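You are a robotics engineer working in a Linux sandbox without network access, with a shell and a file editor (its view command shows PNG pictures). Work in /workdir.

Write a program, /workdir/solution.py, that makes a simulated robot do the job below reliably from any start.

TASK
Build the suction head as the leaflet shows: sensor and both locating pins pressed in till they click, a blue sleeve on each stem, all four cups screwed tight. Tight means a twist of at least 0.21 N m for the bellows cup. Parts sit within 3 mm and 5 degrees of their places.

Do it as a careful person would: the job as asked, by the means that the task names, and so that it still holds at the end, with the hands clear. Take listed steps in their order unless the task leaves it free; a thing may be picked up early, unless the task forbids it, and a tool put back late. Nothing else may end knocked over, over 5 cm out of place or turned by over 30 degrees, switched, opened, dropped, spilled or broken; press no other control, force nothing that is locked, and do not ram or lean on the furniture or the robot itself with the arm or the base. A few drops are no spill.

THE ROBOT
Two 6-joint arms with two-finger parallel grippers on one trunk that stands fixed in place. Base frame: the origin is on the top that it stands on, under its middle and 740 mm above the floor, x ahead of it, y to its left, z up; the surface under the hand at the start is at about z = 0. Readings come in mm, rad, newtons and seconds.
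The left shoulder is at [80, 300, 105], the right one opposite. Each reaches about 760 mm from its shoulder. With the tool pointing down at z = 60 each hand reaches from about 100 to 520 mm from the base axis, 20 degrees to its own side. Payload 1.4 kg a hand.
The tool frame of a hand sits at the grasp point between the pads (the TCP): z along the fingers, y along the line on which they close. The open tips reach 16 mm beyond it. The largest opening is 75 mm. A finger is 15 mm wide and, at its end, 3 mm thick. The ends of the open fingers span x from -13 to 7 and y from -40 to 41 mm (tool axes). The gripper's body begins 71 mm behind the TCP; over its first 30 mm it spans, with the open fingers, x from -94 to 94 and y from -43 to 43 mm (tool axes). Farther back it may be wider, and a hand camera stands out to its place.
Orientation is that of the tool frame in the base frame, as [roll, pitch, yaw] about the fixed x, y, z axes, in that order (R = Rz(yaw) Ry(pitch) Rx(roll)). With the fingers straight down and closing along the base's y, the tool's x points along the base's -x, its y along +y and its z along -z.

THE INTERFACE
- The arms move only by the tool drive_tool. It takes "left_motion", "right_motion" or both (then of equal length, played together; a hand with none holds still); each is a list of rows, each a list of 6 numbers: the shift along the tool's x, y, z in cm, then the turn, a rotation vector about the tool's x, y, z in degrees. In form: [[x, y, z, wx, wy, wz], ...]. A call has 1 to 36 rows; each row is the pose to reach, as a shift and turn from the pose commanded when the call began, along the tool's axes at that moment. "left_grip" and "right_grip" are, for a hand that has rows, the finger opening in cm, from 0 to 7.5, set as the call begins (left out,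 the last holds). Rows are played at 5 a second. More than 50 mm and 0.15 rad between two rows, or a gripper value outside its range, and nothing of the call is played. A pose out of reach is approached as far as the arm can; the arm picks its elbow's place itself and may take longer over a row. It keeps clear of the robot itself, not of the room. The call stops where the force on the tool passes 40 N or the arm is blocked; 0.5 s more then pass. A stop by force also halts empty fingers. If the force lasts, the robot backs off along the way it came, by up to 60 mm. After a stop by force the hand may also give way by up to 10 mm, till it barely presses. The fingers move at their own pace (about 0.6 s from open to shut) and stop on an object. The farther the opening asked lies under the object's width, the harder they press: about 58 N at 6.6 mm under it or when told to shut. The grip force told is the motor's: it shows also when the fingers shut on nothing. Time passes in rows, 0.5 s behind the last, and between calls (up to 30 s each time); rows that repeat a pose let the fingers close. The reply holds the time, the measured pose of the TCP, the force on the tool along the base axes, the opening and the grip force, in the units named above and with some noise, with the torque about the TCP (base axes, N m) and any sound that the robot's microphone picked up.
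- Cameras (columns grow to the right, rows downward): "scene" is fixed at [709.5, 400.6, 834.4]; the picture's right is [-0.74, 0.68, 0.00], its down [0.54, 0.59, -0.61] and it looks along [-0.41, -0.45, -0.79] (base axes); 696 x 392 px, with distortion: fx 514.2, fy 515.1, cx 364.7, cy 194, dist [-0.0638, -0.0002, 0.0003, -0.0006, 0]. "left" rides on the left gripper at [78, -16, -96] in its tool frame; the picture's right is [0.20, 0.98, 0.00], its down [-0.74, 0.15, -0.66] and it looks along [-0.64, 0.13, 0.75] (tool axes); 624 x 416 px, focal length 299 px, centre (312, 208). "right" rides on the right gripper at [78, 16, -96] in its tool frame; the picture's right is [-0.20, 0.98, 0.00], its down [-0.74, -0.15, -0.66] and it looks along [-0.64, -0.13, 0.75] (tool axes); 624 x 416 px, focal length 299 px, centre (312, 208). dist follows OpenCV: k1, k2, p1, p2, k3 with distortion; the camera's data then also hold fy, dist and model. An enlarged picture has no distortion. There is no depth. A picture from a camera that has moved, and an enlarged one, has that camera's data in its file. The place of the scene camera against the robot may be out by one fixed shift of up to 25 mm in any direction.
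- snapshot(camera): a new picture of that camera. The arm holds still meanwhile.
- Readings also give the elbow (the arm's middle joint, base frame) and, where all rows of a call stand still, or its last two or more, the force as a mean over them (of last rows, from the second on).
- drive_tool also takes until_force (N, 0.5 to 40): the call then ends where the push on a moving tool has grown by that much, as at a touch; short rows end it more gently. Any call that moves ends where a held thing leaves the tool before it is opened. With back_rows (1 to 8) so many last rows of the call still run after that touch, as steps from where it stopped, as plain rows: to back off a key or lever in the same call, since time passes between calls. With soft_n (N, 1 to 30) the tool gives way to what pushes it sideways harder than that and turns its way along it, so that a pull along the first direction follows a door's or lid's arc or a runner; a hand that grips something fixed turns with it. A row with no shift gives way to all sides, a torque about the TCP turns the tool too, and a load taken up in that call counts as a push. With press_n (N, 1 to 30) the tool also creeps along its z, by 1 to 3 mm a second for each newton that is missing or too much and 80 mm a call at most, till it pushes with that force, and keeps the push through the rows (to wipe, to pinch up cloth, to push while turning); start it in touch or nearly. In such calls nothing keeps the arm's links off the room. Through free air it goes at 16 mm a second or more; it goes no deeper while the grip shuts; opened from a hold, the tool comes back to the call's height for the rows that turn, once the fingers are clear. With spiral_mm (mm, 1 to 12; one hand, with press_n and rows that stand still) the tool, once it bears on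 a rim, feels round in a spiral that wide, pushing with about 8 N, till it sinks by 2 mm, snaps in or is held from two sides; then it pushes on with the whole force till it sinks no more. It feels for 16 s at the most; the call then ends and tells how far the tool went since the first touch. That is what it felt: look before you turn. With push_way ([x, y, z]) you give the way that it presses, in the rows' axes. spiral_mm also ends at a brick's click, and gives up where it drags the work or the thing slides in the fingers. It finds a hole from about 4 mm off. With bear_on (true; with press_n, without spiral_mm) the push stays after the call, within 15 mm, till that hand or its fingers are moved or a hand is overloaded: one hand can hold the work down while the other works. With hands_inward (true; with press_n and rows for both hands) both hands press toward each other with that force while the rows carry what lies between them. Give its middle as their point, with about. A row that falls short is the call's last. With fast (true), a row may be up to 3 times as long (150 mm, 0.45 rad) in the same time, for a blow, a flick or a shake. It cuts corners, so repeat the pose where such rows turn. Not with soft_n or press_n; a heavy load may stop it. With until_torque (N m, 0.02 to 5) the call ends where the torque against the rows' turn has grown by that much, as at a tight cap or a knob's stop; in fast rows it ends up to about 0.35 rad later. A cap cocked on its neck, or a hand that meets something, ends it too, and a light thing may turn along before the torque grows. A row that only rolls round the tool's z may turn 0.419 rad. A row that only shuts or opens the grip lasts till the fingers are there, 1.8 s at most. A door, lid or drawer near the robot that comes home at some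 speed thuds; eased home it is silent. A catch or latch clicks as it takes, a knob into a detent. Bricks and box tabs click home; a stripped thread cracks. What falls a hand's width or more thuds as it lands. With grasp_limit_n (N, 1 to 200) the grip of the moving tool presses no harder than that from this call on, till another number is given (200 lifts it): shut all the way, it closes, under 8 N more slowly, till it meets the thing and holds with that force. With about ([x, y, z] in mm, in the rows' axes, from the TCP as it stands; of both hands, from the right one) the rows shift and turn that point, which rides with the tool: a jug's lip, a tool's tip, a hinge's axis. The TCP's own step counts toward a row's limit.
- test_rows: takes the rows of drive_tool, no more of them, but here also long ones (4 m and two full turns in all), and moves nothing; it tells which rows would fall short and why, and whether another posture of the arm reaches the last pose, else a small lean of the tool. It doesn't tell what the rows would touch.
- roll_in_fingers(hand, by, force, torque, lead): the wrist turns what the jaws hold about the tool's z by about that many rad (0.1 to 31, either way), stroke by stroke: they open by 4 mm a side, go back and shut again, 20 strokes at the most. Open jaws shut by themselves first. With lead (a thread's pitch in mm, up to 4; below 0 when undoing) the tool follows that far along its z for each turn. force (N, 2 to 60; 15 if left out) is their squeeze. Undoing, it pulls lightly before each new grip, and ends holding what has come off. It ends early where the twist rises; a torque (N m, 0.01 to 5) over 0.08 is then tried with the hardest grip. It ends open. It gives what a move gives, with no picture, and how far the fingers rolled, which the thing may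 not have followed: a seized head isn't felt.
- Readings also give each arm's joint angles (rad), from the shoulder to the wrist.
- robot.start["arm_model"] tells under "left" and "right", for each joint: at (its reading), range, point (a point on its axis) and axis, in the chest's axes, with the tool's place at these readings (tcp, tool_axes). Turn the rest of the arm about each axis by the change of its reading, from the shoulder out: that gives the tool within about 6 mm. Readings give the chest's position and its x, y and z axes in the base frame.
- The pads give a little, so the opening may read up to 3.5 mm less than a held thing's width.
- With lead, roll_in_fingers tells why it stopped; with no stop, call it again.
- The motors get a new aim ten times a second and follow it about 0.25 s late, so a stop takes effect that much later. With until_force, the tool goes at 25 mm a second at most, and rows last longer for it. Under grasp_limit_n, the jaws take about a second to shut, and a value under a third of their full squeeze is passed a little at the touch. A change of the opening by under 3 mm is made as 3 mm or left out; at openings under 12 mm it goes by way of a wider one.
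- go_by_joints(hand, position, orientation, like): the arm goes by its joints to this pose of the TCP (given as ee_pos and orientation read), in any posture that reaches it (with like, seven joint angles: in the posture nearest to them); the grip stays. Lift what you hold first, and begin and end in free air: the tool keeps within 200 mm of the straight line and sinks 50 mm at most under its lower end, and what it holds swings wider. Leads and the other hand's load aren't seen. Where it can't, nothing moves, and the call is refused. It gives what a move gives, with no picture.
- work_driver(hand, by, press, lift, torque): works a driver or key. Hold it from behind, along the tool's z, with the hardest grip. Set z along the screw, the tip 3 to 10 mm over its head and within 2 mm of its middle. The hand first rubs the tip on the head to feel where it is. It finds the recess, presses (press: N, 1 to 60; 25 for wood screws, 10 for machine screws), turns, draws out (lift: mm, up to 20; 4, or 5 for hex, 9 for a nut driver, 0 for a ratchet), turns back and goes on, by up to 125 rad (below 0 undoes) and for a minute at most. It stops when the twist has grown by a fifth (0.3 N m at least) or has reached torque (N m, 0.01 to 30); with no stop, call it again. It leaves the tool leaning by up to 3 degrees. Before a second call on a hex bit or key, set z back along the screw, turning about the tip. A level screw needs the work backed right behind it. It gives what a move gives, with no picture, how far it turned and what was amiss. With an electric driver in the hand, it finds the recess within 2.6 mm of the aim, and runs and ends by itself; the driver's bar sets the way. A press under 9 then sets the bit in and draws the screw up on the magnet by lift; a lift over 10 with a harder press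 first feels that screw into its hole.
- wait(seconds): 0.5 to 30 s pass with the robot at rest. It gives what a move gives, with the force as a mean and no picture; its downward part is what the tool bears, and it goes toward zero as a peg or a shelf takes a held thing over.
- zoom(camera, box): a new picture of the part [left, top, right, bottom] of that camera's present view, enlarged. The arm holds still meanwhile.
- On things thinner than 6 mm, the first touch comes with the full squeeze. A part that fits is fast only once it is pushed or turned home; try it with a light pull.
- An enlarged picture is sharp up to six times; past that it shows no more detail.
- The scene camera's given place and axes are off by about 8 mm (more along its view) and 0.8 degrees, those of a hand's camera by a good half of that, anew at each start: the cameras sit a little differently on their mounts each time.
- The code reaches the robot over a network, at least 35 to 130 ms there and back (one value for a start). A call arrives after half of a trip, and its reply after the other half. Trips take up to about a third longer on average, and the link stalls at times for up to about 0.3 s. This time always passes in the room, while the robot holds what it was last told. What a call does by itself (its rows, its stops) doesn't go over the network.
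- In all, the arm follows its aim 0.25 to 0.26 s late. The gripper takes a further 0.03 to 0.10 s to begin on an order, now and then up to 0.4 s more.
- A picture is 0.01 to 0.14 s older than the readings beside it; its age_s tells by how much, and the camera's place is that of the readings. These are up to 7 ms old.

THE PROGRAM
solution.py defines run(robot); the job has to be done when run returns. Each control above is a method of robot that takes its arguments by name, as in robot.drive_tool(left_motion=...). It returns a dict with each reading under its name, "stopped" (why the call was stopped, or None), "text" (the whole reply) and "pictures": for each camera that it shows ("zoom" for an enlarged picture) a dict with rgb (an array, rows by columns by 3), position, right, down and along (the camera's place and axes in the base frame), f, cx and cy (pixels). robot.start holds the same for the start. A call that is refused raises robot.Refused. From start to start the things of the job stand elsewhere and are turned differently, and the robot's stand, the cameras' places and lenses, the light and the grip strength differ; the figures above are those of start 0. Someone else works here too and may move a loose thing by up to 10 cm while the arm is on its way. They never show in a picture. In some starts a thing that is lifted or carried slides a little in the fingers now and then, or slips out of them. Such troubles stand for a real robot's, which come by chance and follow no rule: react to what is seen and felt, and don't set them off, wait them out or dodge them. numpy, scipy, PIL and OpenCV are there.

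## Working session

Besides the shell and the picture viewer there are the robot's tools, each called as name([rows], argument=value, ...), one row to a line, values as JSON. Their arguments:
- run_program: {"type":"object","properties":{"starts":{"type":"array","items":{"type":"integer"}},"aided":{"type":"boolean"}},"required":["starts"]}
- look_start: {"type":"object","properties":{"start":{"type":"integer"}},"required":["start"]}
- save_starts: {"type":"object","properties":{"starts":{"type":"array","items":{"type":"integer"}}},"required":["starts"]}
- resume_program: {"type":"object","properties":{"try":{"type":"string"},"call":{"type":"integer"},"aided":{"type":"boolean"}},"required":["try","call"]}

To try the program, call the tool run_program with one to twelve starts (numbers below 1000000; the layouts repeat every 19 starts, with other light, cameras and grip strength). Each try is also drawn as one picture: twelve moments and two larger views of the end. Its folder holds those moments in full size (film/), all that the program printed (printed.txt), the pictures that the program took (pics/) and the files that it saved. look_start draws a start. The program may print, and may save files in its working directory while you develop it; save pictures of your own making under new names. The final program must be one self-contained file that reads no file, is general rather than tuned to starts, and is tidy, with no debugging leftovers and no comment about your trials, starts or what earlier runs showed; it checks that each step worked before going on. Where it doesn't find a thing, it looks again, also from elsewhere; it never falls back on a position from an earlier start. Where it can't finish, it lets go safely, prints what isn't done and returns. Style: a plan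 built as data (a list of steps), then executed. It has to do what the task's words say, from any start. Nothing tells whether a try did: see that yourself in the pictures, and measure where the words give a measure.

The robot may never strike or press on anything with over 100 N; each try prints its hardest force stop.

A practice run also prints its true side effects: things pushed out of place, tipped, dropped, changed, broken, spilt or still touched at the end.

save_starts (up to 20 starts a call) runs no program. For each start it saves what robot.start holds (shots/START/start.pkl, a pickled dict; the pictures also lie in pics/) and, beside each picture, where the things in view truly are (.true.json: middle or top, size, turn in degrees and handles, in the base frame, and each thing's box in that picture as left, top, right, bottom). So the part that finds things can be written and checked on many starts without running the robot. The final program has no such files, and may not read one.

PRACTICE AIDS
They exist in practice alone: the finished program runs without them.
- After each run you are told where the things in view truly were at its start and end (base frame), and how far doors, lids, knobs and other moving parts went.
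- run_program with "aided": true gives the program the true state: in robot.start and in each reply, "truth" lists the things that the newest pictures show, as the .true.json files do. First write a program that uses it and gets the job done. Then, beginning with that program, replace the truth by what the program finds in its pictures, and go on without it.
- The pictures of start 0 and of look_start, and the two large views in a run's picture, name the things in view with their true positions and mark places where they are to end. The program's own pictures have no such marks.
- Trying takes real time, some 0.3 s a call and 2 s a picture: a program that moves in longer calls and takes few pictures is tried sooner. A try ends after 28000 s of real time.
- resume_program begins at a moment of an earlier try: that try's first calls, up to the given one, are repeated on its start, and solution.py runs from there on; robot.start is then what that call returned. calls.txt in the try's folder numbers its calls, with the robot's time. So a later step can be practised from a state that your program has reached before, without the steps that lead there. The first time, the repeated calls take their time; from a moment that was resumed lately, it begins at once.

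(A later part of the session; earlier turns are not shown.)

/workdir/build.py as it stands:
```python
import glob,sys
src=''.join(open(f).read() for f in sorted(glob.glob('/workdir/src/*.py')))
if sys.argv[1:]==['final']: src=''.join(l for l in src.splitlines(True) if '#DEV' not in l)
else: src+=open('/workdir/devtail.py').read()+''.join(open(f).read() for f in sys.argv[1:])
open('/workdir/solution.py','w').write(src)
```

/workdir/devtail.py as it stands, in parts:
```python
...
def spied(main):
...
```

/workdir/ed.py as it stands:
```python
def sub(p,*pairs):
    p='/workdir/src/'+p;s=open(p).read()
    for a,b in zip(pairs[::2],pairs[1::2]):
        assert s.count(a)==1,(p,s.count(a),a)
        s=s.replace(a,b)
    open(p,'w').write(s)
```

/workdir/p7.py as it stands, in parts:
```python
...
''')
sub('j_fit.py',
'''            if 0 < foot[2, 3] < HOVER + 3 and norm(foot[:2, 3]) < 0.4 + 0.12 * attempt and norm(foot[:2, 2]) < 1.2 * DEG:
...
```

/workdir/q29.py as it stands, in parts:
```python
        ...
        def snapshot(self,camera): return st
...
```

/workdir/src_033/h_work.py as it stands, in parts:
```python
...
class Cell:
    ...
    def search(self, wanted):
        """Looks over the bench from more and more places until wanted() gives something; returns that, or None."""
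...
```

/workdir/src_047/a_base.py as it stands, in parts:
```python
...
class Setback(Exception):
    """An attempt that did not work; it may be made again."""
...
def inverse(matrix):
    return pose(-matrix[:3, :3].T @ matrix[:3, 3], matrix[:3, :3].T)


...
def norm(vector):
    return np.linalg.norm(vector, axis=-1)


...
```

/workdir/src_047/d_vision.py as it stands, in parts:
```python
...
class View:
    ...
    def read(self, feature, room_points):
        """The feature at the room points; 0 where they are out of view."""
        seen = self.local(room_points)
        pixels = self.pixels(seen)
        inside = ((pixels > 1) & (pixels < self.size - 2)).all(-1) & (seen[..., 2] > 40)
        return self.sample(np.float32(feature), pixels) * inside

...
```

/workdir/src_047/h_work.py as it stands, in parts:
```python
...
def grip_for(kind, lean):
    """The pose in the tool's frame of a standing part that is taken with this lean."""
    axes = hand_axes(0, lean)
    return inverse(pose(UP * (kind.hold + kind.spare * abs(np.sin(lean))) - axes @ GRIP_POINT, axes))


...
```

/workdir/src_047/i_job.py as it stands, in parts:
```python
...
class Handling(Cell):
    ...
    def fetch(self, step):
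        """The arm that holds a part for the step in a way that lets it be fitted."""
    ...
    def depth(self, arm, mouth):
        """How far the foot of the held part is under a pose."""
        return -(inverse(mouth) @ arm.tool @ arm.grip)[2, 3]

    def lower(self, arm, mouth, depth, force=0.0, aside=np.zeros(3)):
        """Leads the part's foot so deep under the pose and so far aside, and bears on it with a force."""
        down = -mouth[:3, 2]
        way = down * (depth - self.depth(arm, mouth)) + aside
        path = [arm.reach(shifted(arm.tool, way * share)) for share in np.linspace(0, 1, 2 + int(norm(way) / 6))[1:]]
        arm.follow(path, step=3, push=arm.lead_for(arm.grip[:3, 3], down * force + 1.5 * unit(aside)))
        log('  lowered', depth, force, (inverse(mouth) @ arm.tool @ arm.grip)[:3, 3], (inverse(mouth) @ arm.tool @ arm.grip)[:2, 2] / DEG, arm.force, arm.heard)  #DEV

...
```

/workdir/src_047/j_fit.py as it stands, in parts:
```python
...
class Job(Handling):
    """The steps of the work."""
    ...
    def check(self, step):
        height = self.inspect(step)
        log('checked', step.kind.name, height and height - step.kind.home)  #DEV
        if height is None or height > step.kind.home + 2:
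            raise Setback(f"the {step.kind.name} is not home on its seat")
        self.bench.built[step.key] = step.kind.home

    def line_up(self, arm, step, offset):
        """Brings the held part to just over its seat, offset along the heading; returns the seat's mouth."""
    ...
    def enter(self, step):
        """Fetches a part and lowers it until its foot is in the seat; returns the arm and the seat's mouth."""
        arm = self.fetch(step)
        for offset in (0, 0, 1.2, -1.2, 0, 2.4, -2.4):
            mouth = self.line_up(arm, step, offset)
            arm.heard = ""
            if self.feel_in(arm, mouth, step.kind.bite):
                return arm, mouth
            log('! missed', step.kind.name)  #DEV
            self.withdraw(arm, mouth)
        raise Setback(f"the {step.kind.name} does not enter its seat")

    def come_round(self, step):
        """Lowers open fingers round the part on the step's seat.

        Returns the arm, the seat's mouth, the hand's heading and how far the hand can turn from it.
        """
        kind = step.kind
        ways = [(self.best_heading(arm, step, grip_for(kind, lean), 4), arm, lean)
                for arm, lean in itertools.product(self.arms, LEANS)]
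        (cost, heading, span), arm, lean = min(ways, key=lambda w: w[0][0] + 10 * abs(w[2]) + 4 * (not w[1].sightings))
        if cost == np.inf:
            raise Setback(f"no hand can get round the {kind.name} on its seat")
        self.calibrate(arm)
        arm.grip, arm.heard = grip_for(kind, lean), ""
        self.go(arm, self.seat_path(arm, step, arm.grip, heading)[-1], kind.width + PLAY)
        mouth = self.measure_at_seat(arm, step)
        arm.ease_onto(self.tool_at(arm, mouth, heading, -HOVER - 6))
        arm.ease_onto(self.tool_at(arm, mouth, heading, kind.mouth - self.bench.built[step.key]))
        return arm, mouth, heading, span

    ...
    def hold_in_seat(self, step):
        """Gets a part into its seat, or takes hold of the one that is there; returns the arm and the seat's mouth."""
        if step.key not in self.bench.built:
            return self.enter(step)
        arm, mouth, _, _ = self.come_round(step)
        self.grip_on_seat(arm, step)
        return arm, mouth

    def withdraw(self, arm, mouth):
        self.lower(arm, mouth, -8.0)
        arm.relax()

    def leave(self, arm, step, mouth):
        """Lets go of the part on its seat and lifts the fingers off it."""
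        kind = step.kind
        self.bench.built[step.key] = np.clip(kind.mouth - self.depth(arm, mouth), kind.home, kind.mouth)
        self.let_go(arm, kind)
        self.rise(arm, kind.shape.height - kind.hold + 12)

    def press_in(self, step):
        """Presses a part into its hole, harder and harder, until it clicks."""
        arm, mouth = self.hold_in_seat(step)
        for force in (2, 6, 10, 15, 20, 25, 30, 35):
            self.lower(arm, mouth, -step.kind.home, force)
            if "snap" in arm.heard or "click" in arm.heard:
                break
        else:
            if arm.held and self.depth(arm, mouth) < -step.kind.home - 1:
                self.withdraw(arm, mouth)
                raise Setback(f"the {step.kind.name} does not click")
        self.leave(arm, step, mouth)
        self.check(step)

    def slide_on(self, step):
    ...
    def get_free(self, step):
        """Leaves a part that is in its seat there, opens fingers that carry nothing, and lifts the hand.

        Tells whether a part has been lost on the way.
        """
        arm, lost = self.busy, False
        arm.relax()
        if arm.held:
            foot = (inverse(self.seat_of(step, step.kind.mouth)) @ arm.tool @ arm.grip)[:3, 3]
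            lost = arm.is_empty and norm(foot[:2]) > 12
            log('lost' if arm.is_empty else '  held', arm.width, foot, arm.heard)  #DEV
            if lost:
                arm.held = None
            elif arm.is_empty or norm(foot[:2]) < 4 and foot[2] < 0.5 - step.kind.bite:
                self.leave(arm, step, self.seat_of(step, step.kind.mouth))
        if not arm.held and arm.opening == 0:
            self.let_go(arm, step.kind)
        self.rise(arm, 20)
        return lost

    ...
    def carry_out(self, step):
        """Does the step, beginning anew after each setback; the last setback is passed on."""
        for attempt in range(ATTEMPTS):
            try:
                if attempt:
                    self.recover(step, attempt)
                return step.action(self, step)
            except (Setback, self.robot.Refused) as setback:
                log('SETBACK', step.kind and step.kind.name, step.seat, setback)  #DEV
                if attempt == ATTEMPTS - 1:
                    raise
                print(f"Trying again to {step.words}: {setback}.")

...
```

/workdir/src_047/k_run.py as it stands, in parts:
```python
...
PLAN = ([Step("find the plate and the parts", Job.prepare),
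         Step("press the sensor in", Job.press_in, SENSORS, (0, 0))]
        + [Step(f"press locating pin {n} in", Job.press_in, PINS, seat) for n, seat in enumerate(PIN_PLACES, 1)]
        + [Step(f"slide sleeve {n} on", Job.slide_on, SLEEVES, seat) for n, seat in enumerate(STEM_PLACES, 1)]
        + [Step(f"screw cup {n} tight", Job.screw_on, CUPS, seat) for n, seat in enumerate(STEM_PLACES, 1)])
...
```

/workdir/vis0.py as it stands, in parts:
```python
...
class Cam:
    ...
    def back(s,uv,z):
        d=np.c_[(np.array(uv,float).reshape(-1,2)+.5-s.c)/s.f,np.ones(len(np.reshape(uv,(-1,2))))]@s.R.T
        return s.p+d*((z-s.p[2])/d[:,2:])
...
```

```bash
cd /workdir && for r in 021_start33 034_start2 033_start308 038_start422 021_start23; do echo == $r; grep -E "lowered 12|checked (sens|loc)|SETBACK (sens|loc)|slid|^\[[0-9]+\] (sensor|locating)" runs/$r/log.txt | cut -c1-150 | awk '/ sleeve /{exit} {print}' | head -${N:-30} | grep -v -E "lowered 12 (2|6) " | head -22; done
```

```text
== 021_start33
[27] sensor right [ 526. -234.    8.] lean 0 tip 0 slant 0 heading -112 cost 3.39
[46] ! slid [ 0.24 -0.39 -3.69] [-0.41 -4.58] 0.63 0.64 #13
[58]   lowered 12 10 [  3.69   2.75 -15.07] [-0.37 -0.1 ] [-1.7  0.1  3.6] 
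[59]   lowered 12 15 [  3.75   3.01 -15.97] [ 0.01 -0.07] [-1.2 -0.3  7.7] 
[60]   lowered 12 20 [  3.44   3.07 -16.59] [0.4  0.15] [-2.3 -0.3 11.7] 
[61]   lowered 12 25 [  3.22   3.26 -16.85] [0.73 0.7 ] [-3.  -0.7 17.6] 
[62]   lowered 12 30 [  2.86   3.73 -17.37] [0.84 0.84] [-3.9 -1.  21.3] 
[63]   lowered 12 35 [  2.4    3.89 -17.7 ] [1.1  1.23] [-2.1  0.  26.9] 
[68] checked sensor 0.64
[69] locating pin right [ 473. -219.    9.] lean 10 tip 0 slant 0 heading -1 cost 4.88
[89]   lowered 12 10 [-0.47  0.07 -9.43] [-0.6   0.02] [ 0.1 -0.8 13.2] 
[90]   lowered 12 15 [ -0.47  -0.45 -13.38] [-0.39  0.62] [-1.4 -0.6 15.5] : snap
[95] checked locating pin -0.67
[96] locating pin right [ 581. -249.    9.] lean 28 tip 0 slant 0 heading 6 cost 7.75
[132]   lowered 12 10 [-0.55 -1.02 -9.67] [-0.74  0.11] [-0.1 -1.5 13.3] 
[133]   lowered 12 15 [ -0.74  -1.96 -13.61] [-0.69  0.4 ] [ 0.5 -0.7 17.4] : snap
[138] checked locating pin -0.13
== 034_start2
[22] sensor right [ 531. -276.    8.] lean 0 tip 0 slant 0 heading -105 cost 2.78
[47] SETBACK sensor (0, 0) dropped
[69] sensor right [ 549. -293.   18.] lean -42 tip -90 slant 0 heading 316 cost 18.32
[89] ! slid [-0.69 -0.25 -2.  ] [-0.52 -0.07] 0.65 0.66 #29
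[97]   lowered 12 10 [ 1.13 -0.92 -9.5 ] [ 0.62 -0.53] [-1.2 -0.9 13. ] 
[98]   lowered 12 15 [  0.59  -1.86 -10.73] [ 0.41 -0.32] [-1.1 -0.2 17.7] 
[99]   lowered 12 20 [ -1.66  -4.11 -14.51] [0.93 0.26] [-0.7 -0.5 20.2] 
[100]   lowered 12 25 [ -0.19  -4.86 -15.2 ] [0.18 0.91] [-0.1  0.9 18.7] 
[101]   lowered 12 30 [ -0.9   -6.42 -17.1 ] [-0.28  1.85] [ 2.   3.2 22.6] 
[102]   lowered 12 35 [ -0.78  -7.25 -18.01] [-1.25  2.63] [ 0.9  4.  26. ] 
[137] checked sensor None
[137] SETBACK sensor (0, 0) the sensor is not home on its seat
[140] sensor right [ 340. -198.   56.] lean -54 tip -90 slant 0 heading 369 cost 54.74
[162] sensor right [129.  87.   0.] lean -42 tip -90 slant 0 heading 440 cost 11.92
[172] SETBACK sensor (0, 0) something holds the right hand back
[175] sensor right [128.  84.   0.] lean -42 tip -90 slant 0 heading 440 cost 19.91
[186] SETBACK sensor (0, 0) something holds the right hand back
[189] sensor right [129.  85.  -0.] lean -42 tip -90 slant 0 heading 440 cost 27.92
[200] SETBACK sensor (0, 0) something holds the right hand back
[203] sensor right [130.  84.  -0.] lean -42 tip -90 slant 0 heading 440 cost 35.95
[214] SETBACK sensor (0, 0) something holds the right hand back
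[217] sensor right [130.  84.  -0.] lean -42 tip -90 slant 0 heading 439 cost 43.99
== 033_start308
[45] sensor left [ 401. -169.    8.] lean 36 tip 0 slant 0 heading -42 cost 8.36
[85]   lowered 12 10 [ -0.66  -1.08 -12.46] [-0.1   0.53] [ 0.8 -0.4  4.9] 
[86]   lowered 12 15 [ -1.71  -3.09 -13.78] [0.07 0.97] [ 2.9 -1.9  9.8] 
[87]   lowered 12 20 [ -1.38  -4.87 -14.72] [0.23 1.28] [ 2.1 -1.9 12.9] 
[88]   lowered 12 25 [ -2.34  -6.78 -17.33] [0.43 1.71] [ 3.4 -2.9 15.4] 
[89]   lowered 12 30 [ -3.51  -8.47 -21.13] [0.96 2.47] [ 3.7 -4.3 15.9] 
[90] SETBACK sensor (0, 0) the left arm stopped: stopped in row 7 (left hand): the arm was blocked; the commanded pose is now the measured one
[108]   lowered 12 10 [ -0.04   0.21 -13.28] [-0.07  0.3 ] [-1.   0.2  5.3] 
[109]   lowered 12 15 [ -0.07   0.26 -13.78] [-0.04  0.22] [-0.2  0.9  9.8] 
[110]   lowered 12 20 [  0.23   0.03 -14.17] [0.07 0.17] [-0.6 -0.1 15. ] 
[111]   lowered 12 25 [  0.35   0.04 -14.94] [0.07 0.3 ] [-0.4 -0.3 18.5] 
[112]   lowered 12 30 [  0.27   0.41 -15.79] [0.22 0.36] [-0.9  0.4 22.5] 
[113]   lowered 12 35 [  0.21  -0.19 -16.39] [0.44 0.57] [-1.1  0.6 28.3] 
[118] checked sensor -0.07
[119] locating pin right [ 378. -222.   11.] lean 0 tip 0 slant 0 heading 14 cost 7.56
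[157] locating pin left [194. -52.   0.] lean 0 tip 0 slant 0 heading -81 cost 1.66
[189]   lowered 12 10 [ 0.13 -1.54 -9.74] [-0.46 -0.01] [-0.1  0.  12.9] 
[190]   lowered 12 15 [ -0.33  -2.46 -13.86] [-0.53  0.16] [ 0.4 -0.4 14.8] : snap
[195] checked locating pin 0.10
[196] locating pin right [ 429. -124.    7.] lean 28 tip 0 slant 0 heading 26 cost 8.24
[225]   lowered 12 10 [ 0.58  0.19 -9.78] [ 0.92 -1.02] [1.1 1.4 9. ] 
[226]   lowered 12 15 [  1.93  -1.01 -15.31] [ 0.64 -0.98] [ 1.   1.1 11. ] : snap
== 038_start422
[51] sensor left [ 404. -170.    8.] lean 36 tip 0 slant 0 heading -30 cost 7.95
[87]   lowered 12 10 [ -0.05   0.36 -13.  ] [0.21 0.52] [ 0.1 -0.5  6.5] 
[88]   lowered 12 15 [ -1.69  -1.72 -14.39] [0.51 1.23] [ 1.1 -1.   8.7] 
[89]   lowered 12 20 [ -2.12  -2.77 -15.04] [0.65 1.55] [ 1.1 -3.  11.6] 
[90]   lowered 12 25 [ -2.19  -4.56 -17.17] [0.75 2.06] [ 2.9 -3.3 15.9] 
[91]   lowered 12 30 [ -2.57  -7.02 -21.99] [1.21 2.94] [ 2.4 -2.  16.8] : snap
[96] checked sensor -0.66
[97] locating pin right [ 377. -222.   10.] lean 0 tip 0 slant 0 heading 14 cost 7.59
[136] locating pin left [194. -52.   0.] lean 0 tip 0 slant 0 heading -81 cost 1.66
[165]   lowered 12 10 [ -0.11  -1.3  -10.1 ] [0.17 0.26] [-1.1  1.  12.8] 
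[166]   lowered 12 15 [  0.02  -2.17 -14.35] [0.57 0.62] [-1.3  1.2 14.6] : snap
[171] checked locating pin 0.00
[172] locating pin right [ 430. -124.    8.] lean 28 tip 0 slant 0 heading 25 cost 7.79
[201] SETBACK locating pin (0, 42) the right arm stopped: stopped in row 7 (right hand): the held thing left the tool; the commanded pose is now the m
[209] locating pin right [ 430. -124.    7.] lean 28 tip 0 slant 0 heading 25 cost 7.82
[246]   lowered 12 10 [ 1.35  0.27 -9.39] [ 0.2  -0.72] [1.7 1.1 9.1] 
[247]   lowered 12 15 [  2.83  -1.05 -15.57] [-0.35 -0.53] [-1.6 -0.2 10.5] : snap
[252] checked locating pin -0.21
[403] ! slid [-1.73 -0.03  0.31] [0.26 0.48] 0.88 0.89 #130
== 021_start23
[19] sensor left [ 403. -172.    8.] lean 36 tip 0 slant 0 heading -42 cost 8.36
[64]   lowered 12 10 [  0.95  -0.49 -13.89] [0.25 0.4 ] [1.4 0.  3.2] 
[65]   lowered 12 15 [  0.17  -2.4  -15.23] [0.49 0.93] [ 2.3 -2.1  7.2] 
[66]   lowered 12 20 [ -0.67  -2.91 -16.09] [0.58 1.37] [ 2.5 -2.3 12.1] 
[67]   lowered 12 25 [ -0.99  -4.78 -18.71] [0.9 2. ] [ 3.2 -3.1 15.8] 
[68]   lowered 12 30 [ -1.27  -7.04 -23.11] [1.61 3.11] [ 2.6 -2.1 16.3] : snap
[73] checked sensor -1.06
[74] locating pin right [ 377. -222.   10.] lean 0 tip 0 slant 0 heading 14 cost 7.55
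[107] locating pin left [194. -52.   0.] lean 0 tip 0 slant 0 heading -81 cost 1.66
[147]   lowered 12 10 [ 2.18 -2.61 -9.79] [-0.83 -0.63] [-0.5 -0.4 13.4] 
[148]   lowered 12 15 [  1.85  -3.33 -13.67] [-0.8  -0.56] [ 2.3 -0.5 15.7] : snap
[153] checked locating pin 1.13
[154] locating pin right [ 430. -126.    7.] lean 28 tip 0 slant 0 heading 25 cost 8.24
[187]   lowered 12 10 [ 0.52 -0.31 -9.82] [ 0.93 -1.92] [1.8 1.1 9.1] 
[188]   lowered 12 15 [  2.22  -0.81 -15.83] [ 0.28 -1.57] [ 0.6  0.3 12.5] : snap
[193] checked locating pin -1.84
```

```bash
cd /workdir && sed -n 1,70p runs/021_start33/log.txt | grep -E "^\[(4[0-9]|5[0-9]|6[0-9])\]" | cut -c1-150; sed -n 50,70p runs/021_start33/calls.txt | tr '\n' ';'; cat > solution.py <<'E'
def run(robot):
    s=robot.start
    robot.snapshot(camera='right')
E
```

```text
[40]   down [-1.79  1.99 -2.64] [-0.4  0.4  0.4]
[41]   closed 22.50 [ 0.3 -0.3  0.6]
[46]   grip [ 0.35 -0.49 -0.24] [0.51 0.06] 0.63 164 | [ 0.24 -0.39 -3.69] [-0.41 -4.58] 0.64 #12
[46] ! slid [ 0.24 -0.39 -3.69] [-0.41 -4.58] 0.63 0.64 #13
[46]   plate [-0.17 -0.14 -0.07] [0.21 0.1  0.26] 0.93 421 #14
[46]   foot [ 1.88  5.92 28.05] [-2.39 -4.35]
[50]   grip [ 0.11  0.01 -0.33] [0.04 0.21] 0.55 144 | [ 0.16  0.   -0.45] [0.06 0.24] 0.57 #15
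[50]   plate [-0.88 -0.03 -0.24] [-0.05  0.28  0.  ] 0.90 318 #16
[50]   foot [ 1.23 -0.1   4.02] [-0.32 -0.19]
[54]   grip [ 0.07 -0.01 -0.22] [-0.01  0.14] 0.57 149 | [-0.04 -0.03 -2.11] [0.39 2.58] 0.63 #17
[54]   plate [-0.45 -0.18  0.06] [-0.04  0.21  0.05] 0.90 304 #18
[54]   foot [-0.28  0.06  2.59] [-0.32 -0.12]
[55]   lowered 5.00 1.00 [ 0.63  2.45 -5.88] [-0.52 -0.35] [ 0.2 -1.1  0.5] 
[56]   lowered 12 2 [  1.39   2.63 -13.89] [-0.62 -0.12] [-0.3 -1.2  1.2] 
[57]   lowered 12 6 [  3.09   2.68 -14.67] [-0.67 -0.11] [-1.1 -1.1 -0.9] 
[58]   lowered 12 10 [  3.69   2.75 -15.07] [-0.37 -0.1 ] [-1.7  0.1  3.6] 
[59]   lowered 12 15 [  3.75   3.01 -15.97] [ 0.01 -0.07] [-1.2 -0.3  7.7] 
[60]   lowered 12 20 [  3.44   3.07 -16.59] [0.4  0.15] [-2.3 -0.3 11.7] 
[61]   lowered 12 25 [  3.22   3.26 -16.85] [0.73 0.7 ] [-3.  -0.7 17.6] 
[62]   lowered 12 30 [  2.86   3.73 -17.37] [0.84 0.84] [-3.9 -1.  21.3] 
[63]   lowered 12 35 [  2.4    3.89 -17.7 ] [1.1  1.23] [-2.1  0.  26.9] 
[68]   plate [ 0.44 -1.29  0.36] [-0.15  0.11 -0.12] 0.79 307 #19
[68]   on seat -12.00 [0.31 0.76 0.44] 0.64 162 #20
[68]   on seat -12 [0.31 0.76 0.44] 0.64 162 #21
[68]   on seat -8 [ 0.26  0.65 -3.36] 0.71 213
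[68]   on seat -4 [ 0.24  0.61 -3.52] 0.49 148
[68]   on seat 0 [ 0.33  0.82 -2.46] 0.41 133
[68] checked sensor 0.64
[69] locating pin right [ 473. -219.    9.] lean 10 tip 0 slant 0 heading -1 cost 4.88
50 90.5 s zoom;51 92.6 s drive_tool;52 93.8 s drive_tool;53 93.8 s snapshot;54 93.9 s zoom;55 95.9 s drive_tool;56 97.5 s drive_tool;57 98.4 s drive_tool;58 99.6 s drive_tool;59 100.7 s drive_tool;60 101.9 s drive_tool;61 103.2 s drive_tool;62 104.6 s drive_tool;63 105.9 s drive_tool;64 107.1 s drive_tool;65 108.2 s drive_tool;66 110.4 s drive_tool;67 110.4 s snapshot;68 110.5 s zoom;69 110.9 s snapshot;70 114.4 s drive_tool;
```

resume_program(try="021_start33", call=68)

```text
start 33: the program ran to its end; ended at 111 s after 1 calls; force stops 0; side effects: none; picture: runs/052_start33/film.png
truly, at the start (base frame, mm): spacer sleeve middle [263.0, -201.0, 11.0], turned -44.0 degrees; spacer sleeve middle [161.0, -112.0, 11.0], turned -76.0 degrees; spacer sleeve middle [373.0, -405.0, 11.0], turned -69.0 degrees; spacer sleeve middle [435.0, -376.0, 11.0], turned -76.0 degrees; bellows cup middle [84.0, -90.0, 19.0], turned -157.0 degrees; bellows cup middle [252.0, -8.0, 19.0], turned -168.0 degrees; bellows cup middle [361.0, -497.0, 19.0], turned -100.0 degrees; bellows cup middle [456.0, -445.0, 19.0], turned -153.0 degrees; locating pin middle [475.0, -221.0, 37.0], turned -104.0 degrees; locating pin middle [581.0, -248.0, 37.0], turned -104.0 degrees; part sensor middle [528.0, -234.0, 36.0], turned -104.0 degrees; pin holder middle [528.0, -234.0, 10.0], turned -14.0 degrees; leaflet middle [535.0, 19.0, 133.0], turned -43.0 degrees
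truly, at the end (base frame, mm): spacer sleeve middle [263.0, -201.0, 11.0], turned -44.0 degrees; spacer sleeve middle [161.0, -112.0, 11.0], turned -76.0 degrees; spacer sleeve middle [373.0, -405.0, 11.0], turned -69.0 degrees; spacer sleeve middle [435.0, -376.0, 11.0], turned -76.0 degrees; bellows cup middle [84.0, -90.0, 19.0], turned -157.0 degrees; bellows cup middle [252.0, -8.0, 19.0], turned -168.0 degrees; bellows cup middle [361.0, -497.0, 19.0], turned -100.0 degrees; bellows cup middle [456.0, -445.0, 19.0], turned -153.0 degrees; part sensor middle [360.0, -192.0, 75.0], turned 31.0 degrees; pin holder middle [527.0, -234.0, 10.0], turned -14.0 degrees; leaflet middle [535.0, 19.0, 133.0], turned -43.0 degrees
```

```bash
cd /workdir && cat > q35.py <<'E'
import glob,re,numpy as np,collections
D=collections.defaultdict(list)
for f in sorted(glob.glob('runs/0[234]*/log.txt')):
    if f<'runs/024': continue
    L=open(f).read().splitlines();prev=None;seq=[];kind=None
    for l in L:
        m=re.match(r'\[\d+\] (sensor|locating pin|sleeve|cup) (left|right)',l)
        if m: kind=m.group(1)
        m=re.search(r'lowered (\S+) (\S+) \[([^\]]*)\] \[[^\]]*\] \[([^\]]*)\]',l)
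        if not m: prev=None;seq=[];continue
        p=np.array(m.group(3).split(),float);F=np.array(m.group(4).split(),float)
        if m.group(1)=='12':
            if prev is None: continue
            seq.append((int(m.group(2)),np.linalg.norm((p-prev)[:2]),-p[2],F[2],np.linalg.norm(p[:2])))
            if 'snap' in l:
                for s in seq[:-1]: D[kind,s[0]].append(s[1:])
        else: prev=p
for k in sorted(D):
    a=np.array(D[k]);print(k,len(a),'drift',np.percentile(a[:,0],[50,95,100]).round(1),'depth',np.percentile(a[:,1],[0,5,50,100]).round(1),'F',np.percentile(a[:,2],[0,50,100]).round(1),'abs',np.percentile(a[:,3],[50,95,100]).round(1))
E
python q35.py; cat > solution.py <<'E'
def run(robot):
    s=robot.start
    print(s['right_ee_pos'],s['right_orientation'],s['right_contact_force'],s['right_width'],s['text'].partition('heard')[2][:40])
E
```

```text
('locating pin', 2) 133 drift [0.3 0.8 1.2] depth [4.  6.1 7.1 8.4] F [1.6 6.6 9.9] abs [0.6 1.4 2.3]
('locating pin', 6) 133 drift [0.8 1.4 2.2] depth [7.4 7.8 8.4 9.8] F [ 4.2  9.5 12.1] abs [1.  1.7 2.9]
('locating pin', 10) 85 drift [1.3 2.1 2.6] depth [ 8.5  8.9  9.7 12.8] F [ 7.6 12.4 14.9] abs [1.5 2.5 4. ]
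('locating pin', 15) 1 drift [2.2 2.2 2.2] depth [11.7 11.7 11.7 11.7] F [10.8 10.8 10.8] abs [2.1 2.1 2.1]
('sensor', 2) 66 drift [0.6 1.2 2. ] depth [ 9.9 11.1 11.7 13.1] F [1.7 4.4 7.2] abs [0.9 2.  3.4]
('sensor', 6) 66 drift [0.7 1.9 2.7] depth [10.4 11.5 12.2 13.2] F [-0.1  7.2 10.9] abs [1.1 2.1 3. ]
('sensor', 10) 65 drift [0.9 2.5 3.5] depth [10.8 11.9 12.4 14. ] F [ 2.6  7.6 14. ] abs [1.1 2.4 3.6]
('sensor', 15) 59 drift [1.1 3.9 4.4] depth [12.3 12.4 13.  15. ] F [ 7.9 11.1 15.7] abs [1.4 3.2 4.3]
('sensor', 20) 44 drift [2.2 5.  5.9] depth [12.8 12.9 13.7 15.8] F [11.6 14.6 17.7] abs [2.  4.2 5.2]
('sensor', 25) 2 drift [3.3 6.  6.3] depth [14.  14.2 15.6 17.2] F [15.9 16.2 16.6] abs [3.5 4.9 5.1]
```

resume_program(try="047_start463", call=194)

```text
start 463: the program ran to its end; ended at 271 s after 0 calls; force stops 0; side effects: sh pin1 is still touched; picture: runs/053_start463/film.png
truly, at the start (base frame, mm): spacer sleeve middle [201.0, -129.0, 11.0], turned -42.0 degrees; spacer sleeve middle [139.0, -178.0, 11.0], turned -29.0 degrees; spacer sleeve middle [314.0, -334.0, 11.0], turned -45.0 degrees; spacer sleeve middle [456.0, -367.0, 11.0], turned -17.0 degrees; bellows cup middle [211.0, 18.0, 19.0], turned -136.0 degrees; bellows cup middle [91.0, -41.0, 19.0], turned -154.0 degrees; bellows cup middle [367.0, -420.0, 19.0], turned -138.0 degrees; bellows cup middle [517.0, -451.0, 19.0], turned -105.0 degrees; locating pin middle [485.0, -225.0, 37.0], turned -139.0 degrees; locating pin middle [557.0, -308.0, 37.0], turned -139.0 degrees; part sensor middle [521.0, -266.0, 36.0], turned -139.0 degrees; leaflet middle [502.0, 9.0, 133.0], turned -36.0 degrees
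truly, at the end (base frame, mm): spacer sleeve middle [201.0, -129.0, 11.0], turned -42.0 degrees; spacer sleeve middle [139.0, -178.0, 11.0], turned -29.0 degrees; bellows cup middle [211.0, 18.0, 19.0], turned -136.0 degrees; bellows cup middle [91.0, -41.0, 19.0], turned -154.0 degrees; bellows cup middle [367.0, -420.0, 19.0], turned -138.0 degrees; bellows cup middle [517.0, -451.0, 19.0], turned -105.0 degrees; locating pin middle [329.0, -222.0, 75.0], turned 135.0 degrees; locating pin middle [385.0, -164.0, 86.0], turned -112.0 degrees; part sensor middle [359.0, -192.0, 74.0], turned 1.0 degrees; pin holder middle [521.0, -267.0, 10.0], turned -49.0 degrees; leaflet middle [502.0, 9.0, 133.0], turned -36.0 degrees
[376.2, -163.6, 116.6] [-3.107, 0.688, -2.491] [-1.2, -1.6, 10.3] 16.7
```

```bash
cd /workdir && grep -n "heard" src/*.py | grep -v "#DEV" && python - <<'E'
import ed
ed.sub('j_fit.py',
'''            mouth = self.line_up(arm, step, offset)
            arm.heard = ""
''','''            mouth = self.line_up(arm, step, offset)
''',
'''        arm.grip, arm.heard = grip_for(kind, lean), ""
''','''        arm.grip = grip_for(kind, lean)
''',
'''    def press_in(self, step):
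        """Presses a part into its hole, harder and harder, until it clicks."""
        arm, mouth = self.hold_in_seat(step)
        for force in (2, 6, 10, 15, 20, 25, 30, 35):
            self.lower(arm, mouth, -step.kind.home, force)
            if "snap" in arm.heard or "click" in arm.heard:
                break
        else:
            if arm.held and self.depth(arm, mouth) < -step.kind.home - 1:
                self.withdraw(arm, mouth)
                raise Setback(f"the {step.kind.name} does not click")
        self.leave(arm, step, mouth)
        self.check(step)
''','''    def has_clicked(self):
        """Whether a click has been heard since the step began."""
        return any(sound in arm.heard for arm in self.arms for sound in ("snap", "click"))

    def press_until_click(self, arm, step, mouth):
        """Presses harder and harder; a part that its hole does not guide is drawn back."""
        for force in (2, 6, 10, 15, 20, 25, 30, 35):
            self.lower(arm, mouth, -step.kind.home, force)
            if self.has_clicked():
                return
            foot = (inverse(mouth) @ arm.tool @ arm.grip)[:3, 3]
            if arm.held and force > 2 and (foot[2] > step.kind.home / 2 or norm(foot[:2]) > 4 + force / 4):
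                self.withdraw(arm, mouth)
                raise Setback(f"the {step.kind.name} does not go down its hole")
        raise Setback(f"the {step.kind.name} does not click")

    def press_in(self, step):
        """Presses a part into its hole; only its click tells that it is home."""
        if not self.has_clicked():
            arm, mouth = self.hold_in_seat(step)
            self.press_until_click(arm, step, mouth)
            self.leave(arm, step, mouth)
        self.bench.built[step.key] = step.kind.home
''',
'''            elif arm.is_empty or norm(foot[:2]) < 4 and foot[2] < 0.5 - step.kind.bite:
''','''            elif arm.is_empty or self.has_clicked() or norm(foot[:2]) < 4 and foot[2] < 0.5 - step.kind.bite:
''',
'''        """Does the step, beginning anew after each setback; the last setback is passed on."""
''','''        """Does the step, beginning anew after each setback; the last setback is passed on."""
        for arm in self.arms:
            arm.heard = ""
''')
E
grep -n "heard" src/*.py | grep -v "#DEV"; cat dv2.py dv3.py dv4.py dv5.py dv6.py; cat devtail.py
```

```text
src/g_arm.py:34:        self.heard = ""
src/g_arm.py:51:        self.heard += reply["text"].partition("heard")[2].split("\n")[0]
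src/j_fit.py:103:            arm.heard = ""
src/j_fit.py:122:        arm.grip, arm.heard = grip_for(kind, lean), ""
src/j_fit.py:158:            if "snap" in arm.heard or "click" in arm.heard:
src/g_arm.py:34:        self.heard = ""
src/g_arm.py:51:        self.heard += reply["text"].partition("heard")[2].split("\n")[0]
src/j_fit.py:153:        """Whether a click has been heard since the step began."""
src/j_fit.py:154:        return any(sound in arm.heard for arm in self.arms for sound in ("snap", "click"))
src/j_fit.py:288:            arm.heard = ""
QUIET[0]=True
del PLAN[2:]
QUIET[0]=True
KINDS=DROPKINDS
_drive=Arm.drive;ST={}
def drive(self,aims,opening=None,**o):
    if 'rng' not in ST:
        ST['rng']=np.random.default_rng(int(abs(self.robot.start['pictures']['scene']['position'][0])*100)+SEED);ST['todo']=list(KINDS);ST['part']=None
    r=ST['rng']
    if self.held is not None and self.held is not ST['part']:
        ST['part']=self.held;ST['left']=None
        if self.held.kind.name in ST['todo']:
            ST['todo'].remove(self.held.kind.name);ST['left']=r.uniform(25,70) if r.uniform()<.6 else r.uniform(70,260)
    if self.held is not None and ST.get('left') is not None and opening is None:
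        P=np.array([tool_of(self.hand,a)[:3,3] for a in [self.aim]+list(aims)]);d=np.cumsum(norm(np.diff(P,axis=0)))
        near=len(aims)<6 and self.tool[2,3]>75 and ST['left']<1e9 and ST.get('moved',0)>100
        if d[-1]>ST['left'] or near:
            k=min(int(np.searchsorted(d,ST['left'])),len(aims)-1);ST['left']=None;ST['moved']=0
            _drive(self,list(aims[:k+1]));_drive(self,[aims[k]]*3,self.width+8);_drive(self,[aims[k]]*4,0)
            log('! DROP',self.held.kind.name,(self.tool@self.grip)[:3,3].round(),self.width,self.heard)
            raise Stop('dropped')
        ST['left']-=d[-1];ST['moved']=ST.get('moved',0)+d[-1]
    return _drive(self,aims,opening,**o)
Arm.drive=drive
run=spied(run)
DROPKINDS=["cup","sleeve"];SEED=0
del PLAN[1:4]
del PLAN[1:]
run=spied(run)
QUIET[0]=True
QUIET[0]=True
del PLAN[1:]
run=spied(run)

import time,pickle,traceback
np.set_printoptions(precision=2, suppress=True, linewidth=200)
DUMP={};LOG=[];SHOWN=[0];QUIET=[False];CALLS=[0]
def log(*a,show=None):
    s=' '.join(f'{x:.2f}' if isinstance(x,(float,np.floating)) else str(x) for x in a)
    if show is not None:
        views,shape,fit=show;SHOWN[0]+=1;s+=f' #{SHOWN[0]}';ims=[]
        for v in views:
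            im=cv2.resize((255*(v.rgb/255.)**.7).astype(np.uint8),None,fx=1.5,fy=1.5,interpolation=cv2.INTER_CUBIC)
            P,T=shape.edges(inverse(fit.place)[:3,3]);px,n,ok=v.outline(fit.place,P,T)
            for u,k in zip((px+.5)*1.5-.5,ok):
                if abs(u).max()<5000: cv2.circle(im,(int(u[0]*16),int(u[1]*16)),8,(0,255,0) if k else (255,0,0),-1,cv2.LINE_AA,4)
            ims.append(im)
        cv2.imwrite(f'f{SHOWN[0]:03}.jpg',np.hstack(ims)[...,::-1],[1,85])
    LOG.append(f'[{CALLS[0]}] '+s)
    if not QUIET[0] or s.startswith(('SETBACK','lost','!')): print(s[:150])
class Spy:
    def __init__(s,r): s.r=r;s.start=r.start;s.Refused=r.Refused;s.rec=[]
    def __getattr__(s,n):
        def f(**k):
            CALLS[0]+=1;o=getattr(s.r,n)(**k);s.rec.append((n,k,o));return o
        return f
def spied(main):
    def run(robot):
        spy=Spy(robot);t0=time.process_time()
        try: main(spy)
        except Exception: print(traceback.format_exc()[-900:]);LOG.append(traceback.format_exc())
        print('cpu',round(time.process_time()-t0),'calls',CALLS[0])
        open('log.txt','w').write('\n'.join(LOG));pickle.dump((robot.start,spy.rec),open('rec.pkl','wb'));pickle.dump(DUMP,open('dump.pkl','wb'))
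    return run
```

```bash
cd /workdir && cat > dv7.py <<'E'
QUIET[0]=True
del PLAN[4:]
SEEN=set()
_press=Job.press_until_click;_enter=Job.enter
def press(self,arm,step,mouth):
    if step.key not in SEEN and step.seat!=(0,42):
        SEEN.add(step.key)
        for f in (2,6): self.lower(arm,mouth,12,f)
        if not self.has_clicked(): raise Setback('test: does not click')
        return
    return _press(self,arm,step,mouth)
def enter(self,step):
    if step.seat==(0,42) and step.key not in SEEN:
        SEEN.add(step.key)
        arm=self.fetch(step);mouth=self.line_up(arm,step,4.5);self.lower(arm,mouth,5.0,force=1.0)
        return arm,mouth
    return _enter(self,step)
Job.press_until_click=press;Job.enter=enter
run=spied(run)
E
python build.py dv7.py
```

```text
(no output)
```

run_program(starts=[422,463,33,459,457,411])

```text
start 422: the program ran to its end; ended at 657 s after 407 calls; force stops 0; side effects: none; picture: runs/054_start422/film.png
truly, at the start (base frame, mm): spacer sleeve middle [307.0, 236.0, 11.0], turned -95.0 degrees; spacer sleeve middle [338.0, 291.0, 11.0], turned -123.0 degrees; spacer sleeve middle [105.0, -21.0, 11.0], turned -86.0 degrees; spacer sleeve middle [235.0, 20.0, 11.0], turned -50.0 degrees; bellows cup middle [426.0, 267.0, 19.0], turned -165.0 degrees; bellows cup middle [294.0, -210.0, 19.0], turned -169.0 degrees; bellows cup middle [212.0, -161.0, 19.0], turned -148.0 degrees; locating pin middle [430.0, -124.0, 37.0], turned 150.0 degrees; locating pin middle [374.0, -219.0, 37.0], turned 150.0 degrees; part sensor middle [402.0, -171.0, 36.0], turned 150.0 degrees; pin holder middle [402.0, -171.0, 10.0], turned -120.0 degrees; leaflet middle [566.0, 223.0, 133.0], turned -90.0 degrees
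truly, at the end (base frame, mm): spacer sleeve middle [307.0, 236.0, 11.0], turned -95.0 degrees; spacer sleeve middle [338.0, 291.0, 11.0], turned -123.0 degrees; spacer sleeve middle [105.0, -21.0, 11.0], turned -86.0 degrees; spacer sleeve middle [235.0, 20.0, 11.0], turned -50.0 degrees; bellows cup middle [251.0, 243.0, 19.0], turned 142.0 degrees; bellows cup middle [426.0, 267.0, 19.0], turned -165.0 degrees; bellows cup middle [294.0, -210.0, 19.0], turned -169.0 degrees; bellows cup middle [212.0, -161.0, 19.0], turned -148.0 degrees; locating pin middle [276.0, 110.0, 75.0], turned 26.0 degrees; locating pin middle [360.0, 110.0, 75.0], turned -131.0 degrees; part sensor middle [318.0, 110.0, 74.0], turned 167.0 degrees; pin holder middle [402.0, -171.0, 10.0], turned -120.0 degrees; leaflet middle [566.0, 223.0, 133.0], turned -90.0 degrees
! other grasp 36 heading -60 slant 0 cost 11.63
SETBACK sensor (0, 0) test: does not click
Trying again to press the sensor in: test: does not click.
SETBACK sensor (0, 0) something holds the left hand back
Trying again to press the sensor in: something holds the left hand back.
! set down [194.09 -51.97   0.  ] heading 110 tip 0
SETBACK locating pin (0, -42) the left arm stopped: stopped in row 6 (left hand): the held thing left the tool; the commanded pose is now the measured
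Trying again to press locating pin 1 in: the left arm stopped: stopped in row 6 (left hand): the held thing left the tool; the commanded pose is now the measured one.
lost 0.00 [157.8  -87.83 -11.27] 
SETBACK locating pin (0, -42) test: does not click
Trying again to press locating pin 1 in: test: does not click.
SETBACK locating pin (0, 42) the left arm stopped: stopped in row 11 (left hand): the held thing left the tool; the commanded pose is now the measured
Trying again to press locating pin 2 in: the left arm stopped: stopped in row 11 (left hand): the held thing left the tool; the commanded pose is now the measured one.
lost 0.00 [ 162.62 -172.36   26.51] 
! set down [194.09 -51.97   0.  ] heading 62 tip -90
! slid [ 1.57  0.14 -0.08] [ 0.55 -0.55] 0.81 0.94 #144
The suction head is built.
cpu 87 calls 407

start 463: the program ran to its end; ended at 326 s after 238 calls; force stops 0; side effects: none; picture: runs/054_start463/film.png
truly, at the start (base frame, mm): spacer sleeve middle [201.0, -129.0, 11.0], turned -42.0 degrees; spacer sleeve middle [139.0, -178.0, 11.0], turned -29.0 degrees; spacer sleeve middle [314.0, -334.0, 11.0], turned -45.0 degrees; spacer sleeve middle [456.0, -367.0, 11.0], turned -17.0 degrees; bellows cup middle [211.0, 18.0, 19.0], turned -136.0 degrees; bellows cup middle [91.0, -41.0, 19.0], turned -154.0 degrees; bellows cup middle [367.0, -420.0, 19.0], turned -138.0 degrees; bellows cup middle [517.0, -451.0, 19.0], turned -105.0 degrees; locating pin middle [485.0, -225.0, 37.0], turned -139.0 degrees; locating pin middle [557.0, -308.0, 37.0], turned -139.0 degrees; part sensor middle [521.0, -266.0, 36.0], turned -139.0 degrees; leaflet middle [502.0, 9.0, 133.0], turned -36.0 degrees
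truly, at the end (base frame, mm): spacer sleeve middle [201.0, -129.0, 11.0], turned -42.0 degrees; spacer sleeve middle [139.0, -178.0, 11.0], turned -29.0 degrees; spacer sleeve middle [314.0, -334.0, 11.0], turned -45.0 degrees; spacer sleeve middle [456.0, -367.0, 11.0], turned -17.0 degrees; bellows cup middle [211.0, 18.0, 19.0], turned -136.0 degrees; bellows cup middle [91.0, -41.0, 19.0], turned -154.0 degrees; bellows cup middle [367.0, -420.0, 19.0], turned -138.0 degrees; bellows cup middle [517.0, -451.0, 19.0], turned -105.0 degrees; locating pin middle [329.0, -222.0, 75.0], turned 135.0 degrees; locating pin middle [389.0, -162.0, 75.0], turned -147.0 degrees; part sensor middle [359.0, -192.0, 74.0], turned 1.0 degrees; pin holder middle [522.0, -266.0, 10.0], turned -49.0 degrees; leaflet middle [502.0, 9.0, 133.0], turned -36.0 degrees
SETBACK sensor (0, 0) test: does not click
Trying again to press the sensor in: test: does not click.
SETBACK locating pin (0, -42) test: does not click
Trying again to press locating pin 1 in: test: does not click.
SETBACK locating pin (0, 42) the locating pin does not go down its hole
Trying again to press locating pin 2 in: the locating pin does not go down its hole.
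The suction head is built.
cpu 34 calls 238

start 33: the program ran to its end; ended at 307 s after 224 calls; force stops 0; side effects: none; picture: runs/054_start33/film.png
truly, at the start (base frame, mm): spacer sleeve middle [263.0, -201.0, 11.0], turned -44.0 degrees; spacer sleeve middle [161.0, -112.0, 11.0], turned -76.0 degrees; spacer sleeve middle [373.0, -405.0, 11.0], turned -69.0 degrees; spacer sleeve middle [435.0, -376.0, 11.0], turned -76.0 degrees; bellows cup middle [84.0, -90.0, 19.0], turned -157.0 degrees; bellows cup middle [252.0, -8.0, 19.0], turned -168.0 degrees; bellows cup middle [361.0, -497.0, 19.0], turned -100.0 degrees; bellows cup middle [456.0, -445.0, 19.0], turned -153.0 degrees; locating pin middle [475.0, -221.0, 37.0], turned -104.0 degrees; locating pin middle [581.0, -248.0, 37.0], turned -104.0 degrees; part sensor middle [528.0, -234.0, 36.0], turned -104.0 degrees; pin holder middle [528.0, -234.0, 10.0], turned -14.0 degrees; leaflet middle [535.0, 19.0, 133.0], turned -43.0 degrees
truly, at the end (base frame, mm): spacer sleeve middle [263.0, -201.0, 11.0], turned -44.0 degrees; spacer sleeve middle [161.0, -112.0, 11.0], turned -76.0 degrees; spacer sleeve middle [373.0, -405.0, 11.0], turned -69.0 degrees; spacer sleeve middle [435.0, -376.0, 11.0], turned -76.0 degrees; bellows cup middle [84.0, -90.0, 19.0], turned -157.0 degrees; bellows cup middle [252.0, -8.0, 19.0], turned -168.0 degrees; bellows cup middle [361.0, -497.0, 19.0], turned -100.0 degrees; bellows cup middle [456.0, -445.0, 19.0], turned -153.0 degrees; locating pin middle [330.0, -222.0, 75.0], turned 164.0 degrees; locating pin middle [389.0, -162.0, 75.0], turned -77.0 degrees; part sensor middle [359.0, -192.0, 74.0], turned 34.0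 degrees; pin holder middle [528.0, -234.0, 10.0], turned -14.0 degrees; leaflet middle [535.0, 19.0, 133.0], turned -43.0 degrees
! slid [ 0.18 -0.47 -0.81] [0.48 0.15] 0.63 0.64 #26
SETBACK sensor (0, 0) test: does not click
Trying again to press the sensor in: test: does not click.
! slid [-0.27 -0.05 -1.44] [-0.37  0.26] 0.83 0.83 #47
SETBACK locating pin (0, -42) test: does not click
Trying again to press locating pin 1 in: test: does not click.
SETBACK locating pin (0, 42) the locating pin does not go down its hole
Trying again to press locating pin 2 in: the locating pin does not go down its hole.
The suction head is built.
cpu 27 calls 224

start 459: the program ran to its end; ended at 339 s after 230 calls; force stops 0; side effects: none; picture: runs/054_start459/film.png
truly, at the start (base frame, mm): spacer sleeve middle [232.0, 283.0, 11.0], turned -150.0 degrees; spacer sleeve middle [436.0, 216.0, 11.0], turned -102.0 degrees; spacer sleeve middle [79.0, -10.0, 11.0], turned -109.0 degrees; spacer sleeve middle [188.0, 51.0, 11.0], turned -109.0 degrees; bellows cup middle [309.0, 311.0, 19.0], turned 148.0 degrees; bellows cup middle [454.0, 311.0, 19.0], turned 109.0 degrees; bellows cup middle [60.0, -147.0, 19.0], turned 116.0 degrees; bellows cup middle [93.0, -92.0, 19.0], turned 131.0 degrees; locating pin middle [298.0, -79.0, 37.0], turned 125.0 degrees; locating pin middle [208.0, -142.0, 37.0], turned 125.0 degrees; part sensor middle [253.0, -111.0, 36.0], turned 125.0 degrees; pin holder middle [253.0, -111.0, 10.0], turned -145.0 degrees; leaflet middle [578.0, 48.0, 133.0], turned -123.0 degrees
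truly, at the end (base frame, mm): spacer sleeve middle [232.0, 283.0, 11.0], turned -150.0 degrees; spacer sleeve middle [436.0, 216.0, 11.0], turned -102.0 degrees; spacer sleeve middle [79.0, -10.0, 11.0], turned -109.0 degrees; spacer sleeve middle [188.0, 51.0, 11.0], turned -109.0 degrees; bellows cup middle [309.0, 311.0, 19.0], turned 148.0 degrees; bellows cup middle [454.0, 311.0, 19.0], turned 109.0 degrees; bellows cup middle [60.0, -147.0, 19.0], turned 116.0 degrees; bellows cup middle [93.0, -92.0, 19.0], turned 131.0 degrees; locating pin middle [273.0, 95.0, 75.0], turned 172.0 degrees; locating pin middle [332.0, 35.0, 75.0], turned 171.0 degrees; part sensor middle [303.0, 65.0, 74.0], turned 47.0 degrees; pin holder middle [253.0, -110.0, 10.0], turned -145.0 degrees
SETBACK sensor (0, 0) test: does not click
Trying again to press the sensor in: test: does not click.
SETBACK locating pin (0, -42) test: does not click
Trying again to press locating pin 1 in: test: does not click.
! other grasp 28 heading -78 slant 0 cost 11.93
SETBACK locating pin (0, 42) the locating pin does not go down its hole
Trying again to press locating pin 2 in: the locating pin does not go down its hole.
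The suction head is built.
cpu 38 calls 230

start 457: the program ran to its end; ended at 261 s after 186 calls; force stops 0; side effects: none; picture: runs/054_start457/film.png
truly, at the start (base frame, mm): spacer sleeve middle [245.0, -185.0, 11.0], turned -81.0 degrees; spacer sleeve middle [172.0, -136.0, 11.0], turned -111.0 degrees; spacer sleeve middle [320.0, -530.0, 11.0], turned -102.0 degrees; spacer sleeve middle [255.0, -426.0, 11.0], turned -53.0 degrees; bellows cup middle [366.0, -139.0, 19.0], turned 153.0 degrees; bellows cup middle [379.0, 14.0, 19.0], turned 179.0 degrees; bellows cup middle [177.0, -436.0, 19.0], turned -159.0 degrees; bellows cup middle [211.0, -547.0, 19.0], turned 164.0 degrees; locating pin middle [418.0, -363.0, 37.0], turned 162.0 degrees; locating pin middle [384.0, -468.0, 37.0], turned 162.0 degrees; part sensor middle [401.0, -416.0, 36.0], turned 162.0 degrees; pin holder middle [401.0, -416.0, 10.0], turned -108.0 degrees
truly, at the end (base frame, mm): spacer sleeve middle [245.0, -185.0, 11.0], turned -81.0 degrees; spacer sleeve middle [172.0, -136.0, 11.0], turned -111.0 degrees; spacer sleeve middle [320.0, -530.0, 11.0], turned -102.0 degrees; spacer sleeve middle [255.0, -426.0, 11.0], turned -53.0 degrees; bellows cup middle [366.0, -139.0, 19.0], turned 153.0 degrees; bellows cup middle [379.0, 14.0, 19.0], turned 179.0 degrees; bellows cup middle [177.0, -436.0, 19.0], turned -159.0 degrees; bellows cup middle [211.0, -547.0, 19.0], turned 164.0 degrees; locating pin middle [360.0, -290.0, 75.0], turned -135.0 degrees; locating pin middle [276.0, -290.0, 75.0], turned -53.0 degrees; part sensor middle [318.0, -290.0, 74.0], turned -162.0 degrees; pin holder middle [401.0, -416.0, 10.0], turned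 -108.0 degrees
SETBACK sensor (0, 0) test: does not click
Trying again to press the sensor in: test: does not click.
SETBACK locating pin (0, -42) test: does not click
Trying again to press locating pin 1 in: test: does not click.
SETBACK locating pin (0, 42) the locating pin does not go down its hole
Trying again to press locating pin 2 in: the locating pin does not go down its hole.
The suction head is built.
cpu 22 calls 186

start 411: the program ran to its end; ended at 340 s after 217 calls; force stops 0; side effects: none; picture: runs/054_start411/film.png
truly, at the start (base frame, mm): spacer sleeve middle [148.0, -184.0, 11.0], turned -84.0 degrees; spacer sleeve middle [292.0, -149.0, 11.0], turned -114.0 degrees; spacer sleeve middle [306.0, -356.0, 11.0], turned -84.0 degrees; spacer sleeve middle [351.0, -433.0, 11.0], turned -85.0 degrees; bellows cup middle [169.0, 5.0, 19.0], turned -170.0 degrees; bellows cup middle [372.0, 12.0, 19.0], turned 145.0 degrees; bellows cup middle [169.0, -429.0, 19.0], turned -162.0 degrees; bellows cup middle [259.0, -529.0, 19.0], turned 143.0 degrees; locating pin middle [472.0, -465.0, 37.0], turned 164.0 degrees; locating pin middle [440.0, -571.0, 37.0], turned 164.0 degrees; part sensor middle [456.0, -518.0, 36.0], turned 164.0 degrees; pin holder middle [456.0, -518.0, 10.0], turned -106.0 degrees
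truly, at the end (base frame, mm): spacer sleeve middle [148.0, -184.0, 11.0], turned -84.0 degrees; spacer sleeve middle [292.0, -149.0, 11.0], turned -114.0 degrees; spacer sleeve middle [306.0, -356.0, 11.0], turned -84.0 degrees; spacer sleeve middle [351.0, -433.0, 11.0], turned -85.0 degrees; bellows cup middle [169.0, 5.0, 19.0], turned -170.0 degrees; bellows cup middle [372.0, 12.0, 19.0], turned 145.0 degrees; bellows cup middle [169.0, -429.0, 19.0], turned -162.0 degrees; bellows cup middle [259.0, -529.0, 19.0], turned 143.0 degrees; locating pin middle [326.0, -240.0, 75.0], turned 61.0 degrees; locating pin middle [410.0, -240.0, 75.0], turned -172.0 degrees; part sensor middle [368.0, -240.0, 74.0], turned -164.0 degrees; pin holder middle [456.0, -518.0, 10.0], turned -107.0 degrees
SETBACK sensor (0, 0) test: does not click
Trying again to press the sensor in: test: does not click.
SETBACK locating pin (0, -42) test: does not click
Trying again to press locating pin 1 in: test: does not click.
SETBACK locating pin (0, 42) the locating pin does not go down its hole
Trying again to press locating pin 2 in: the locating pin does not go down its hole.
The suction head is built.
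cpu 35 calls 217
```

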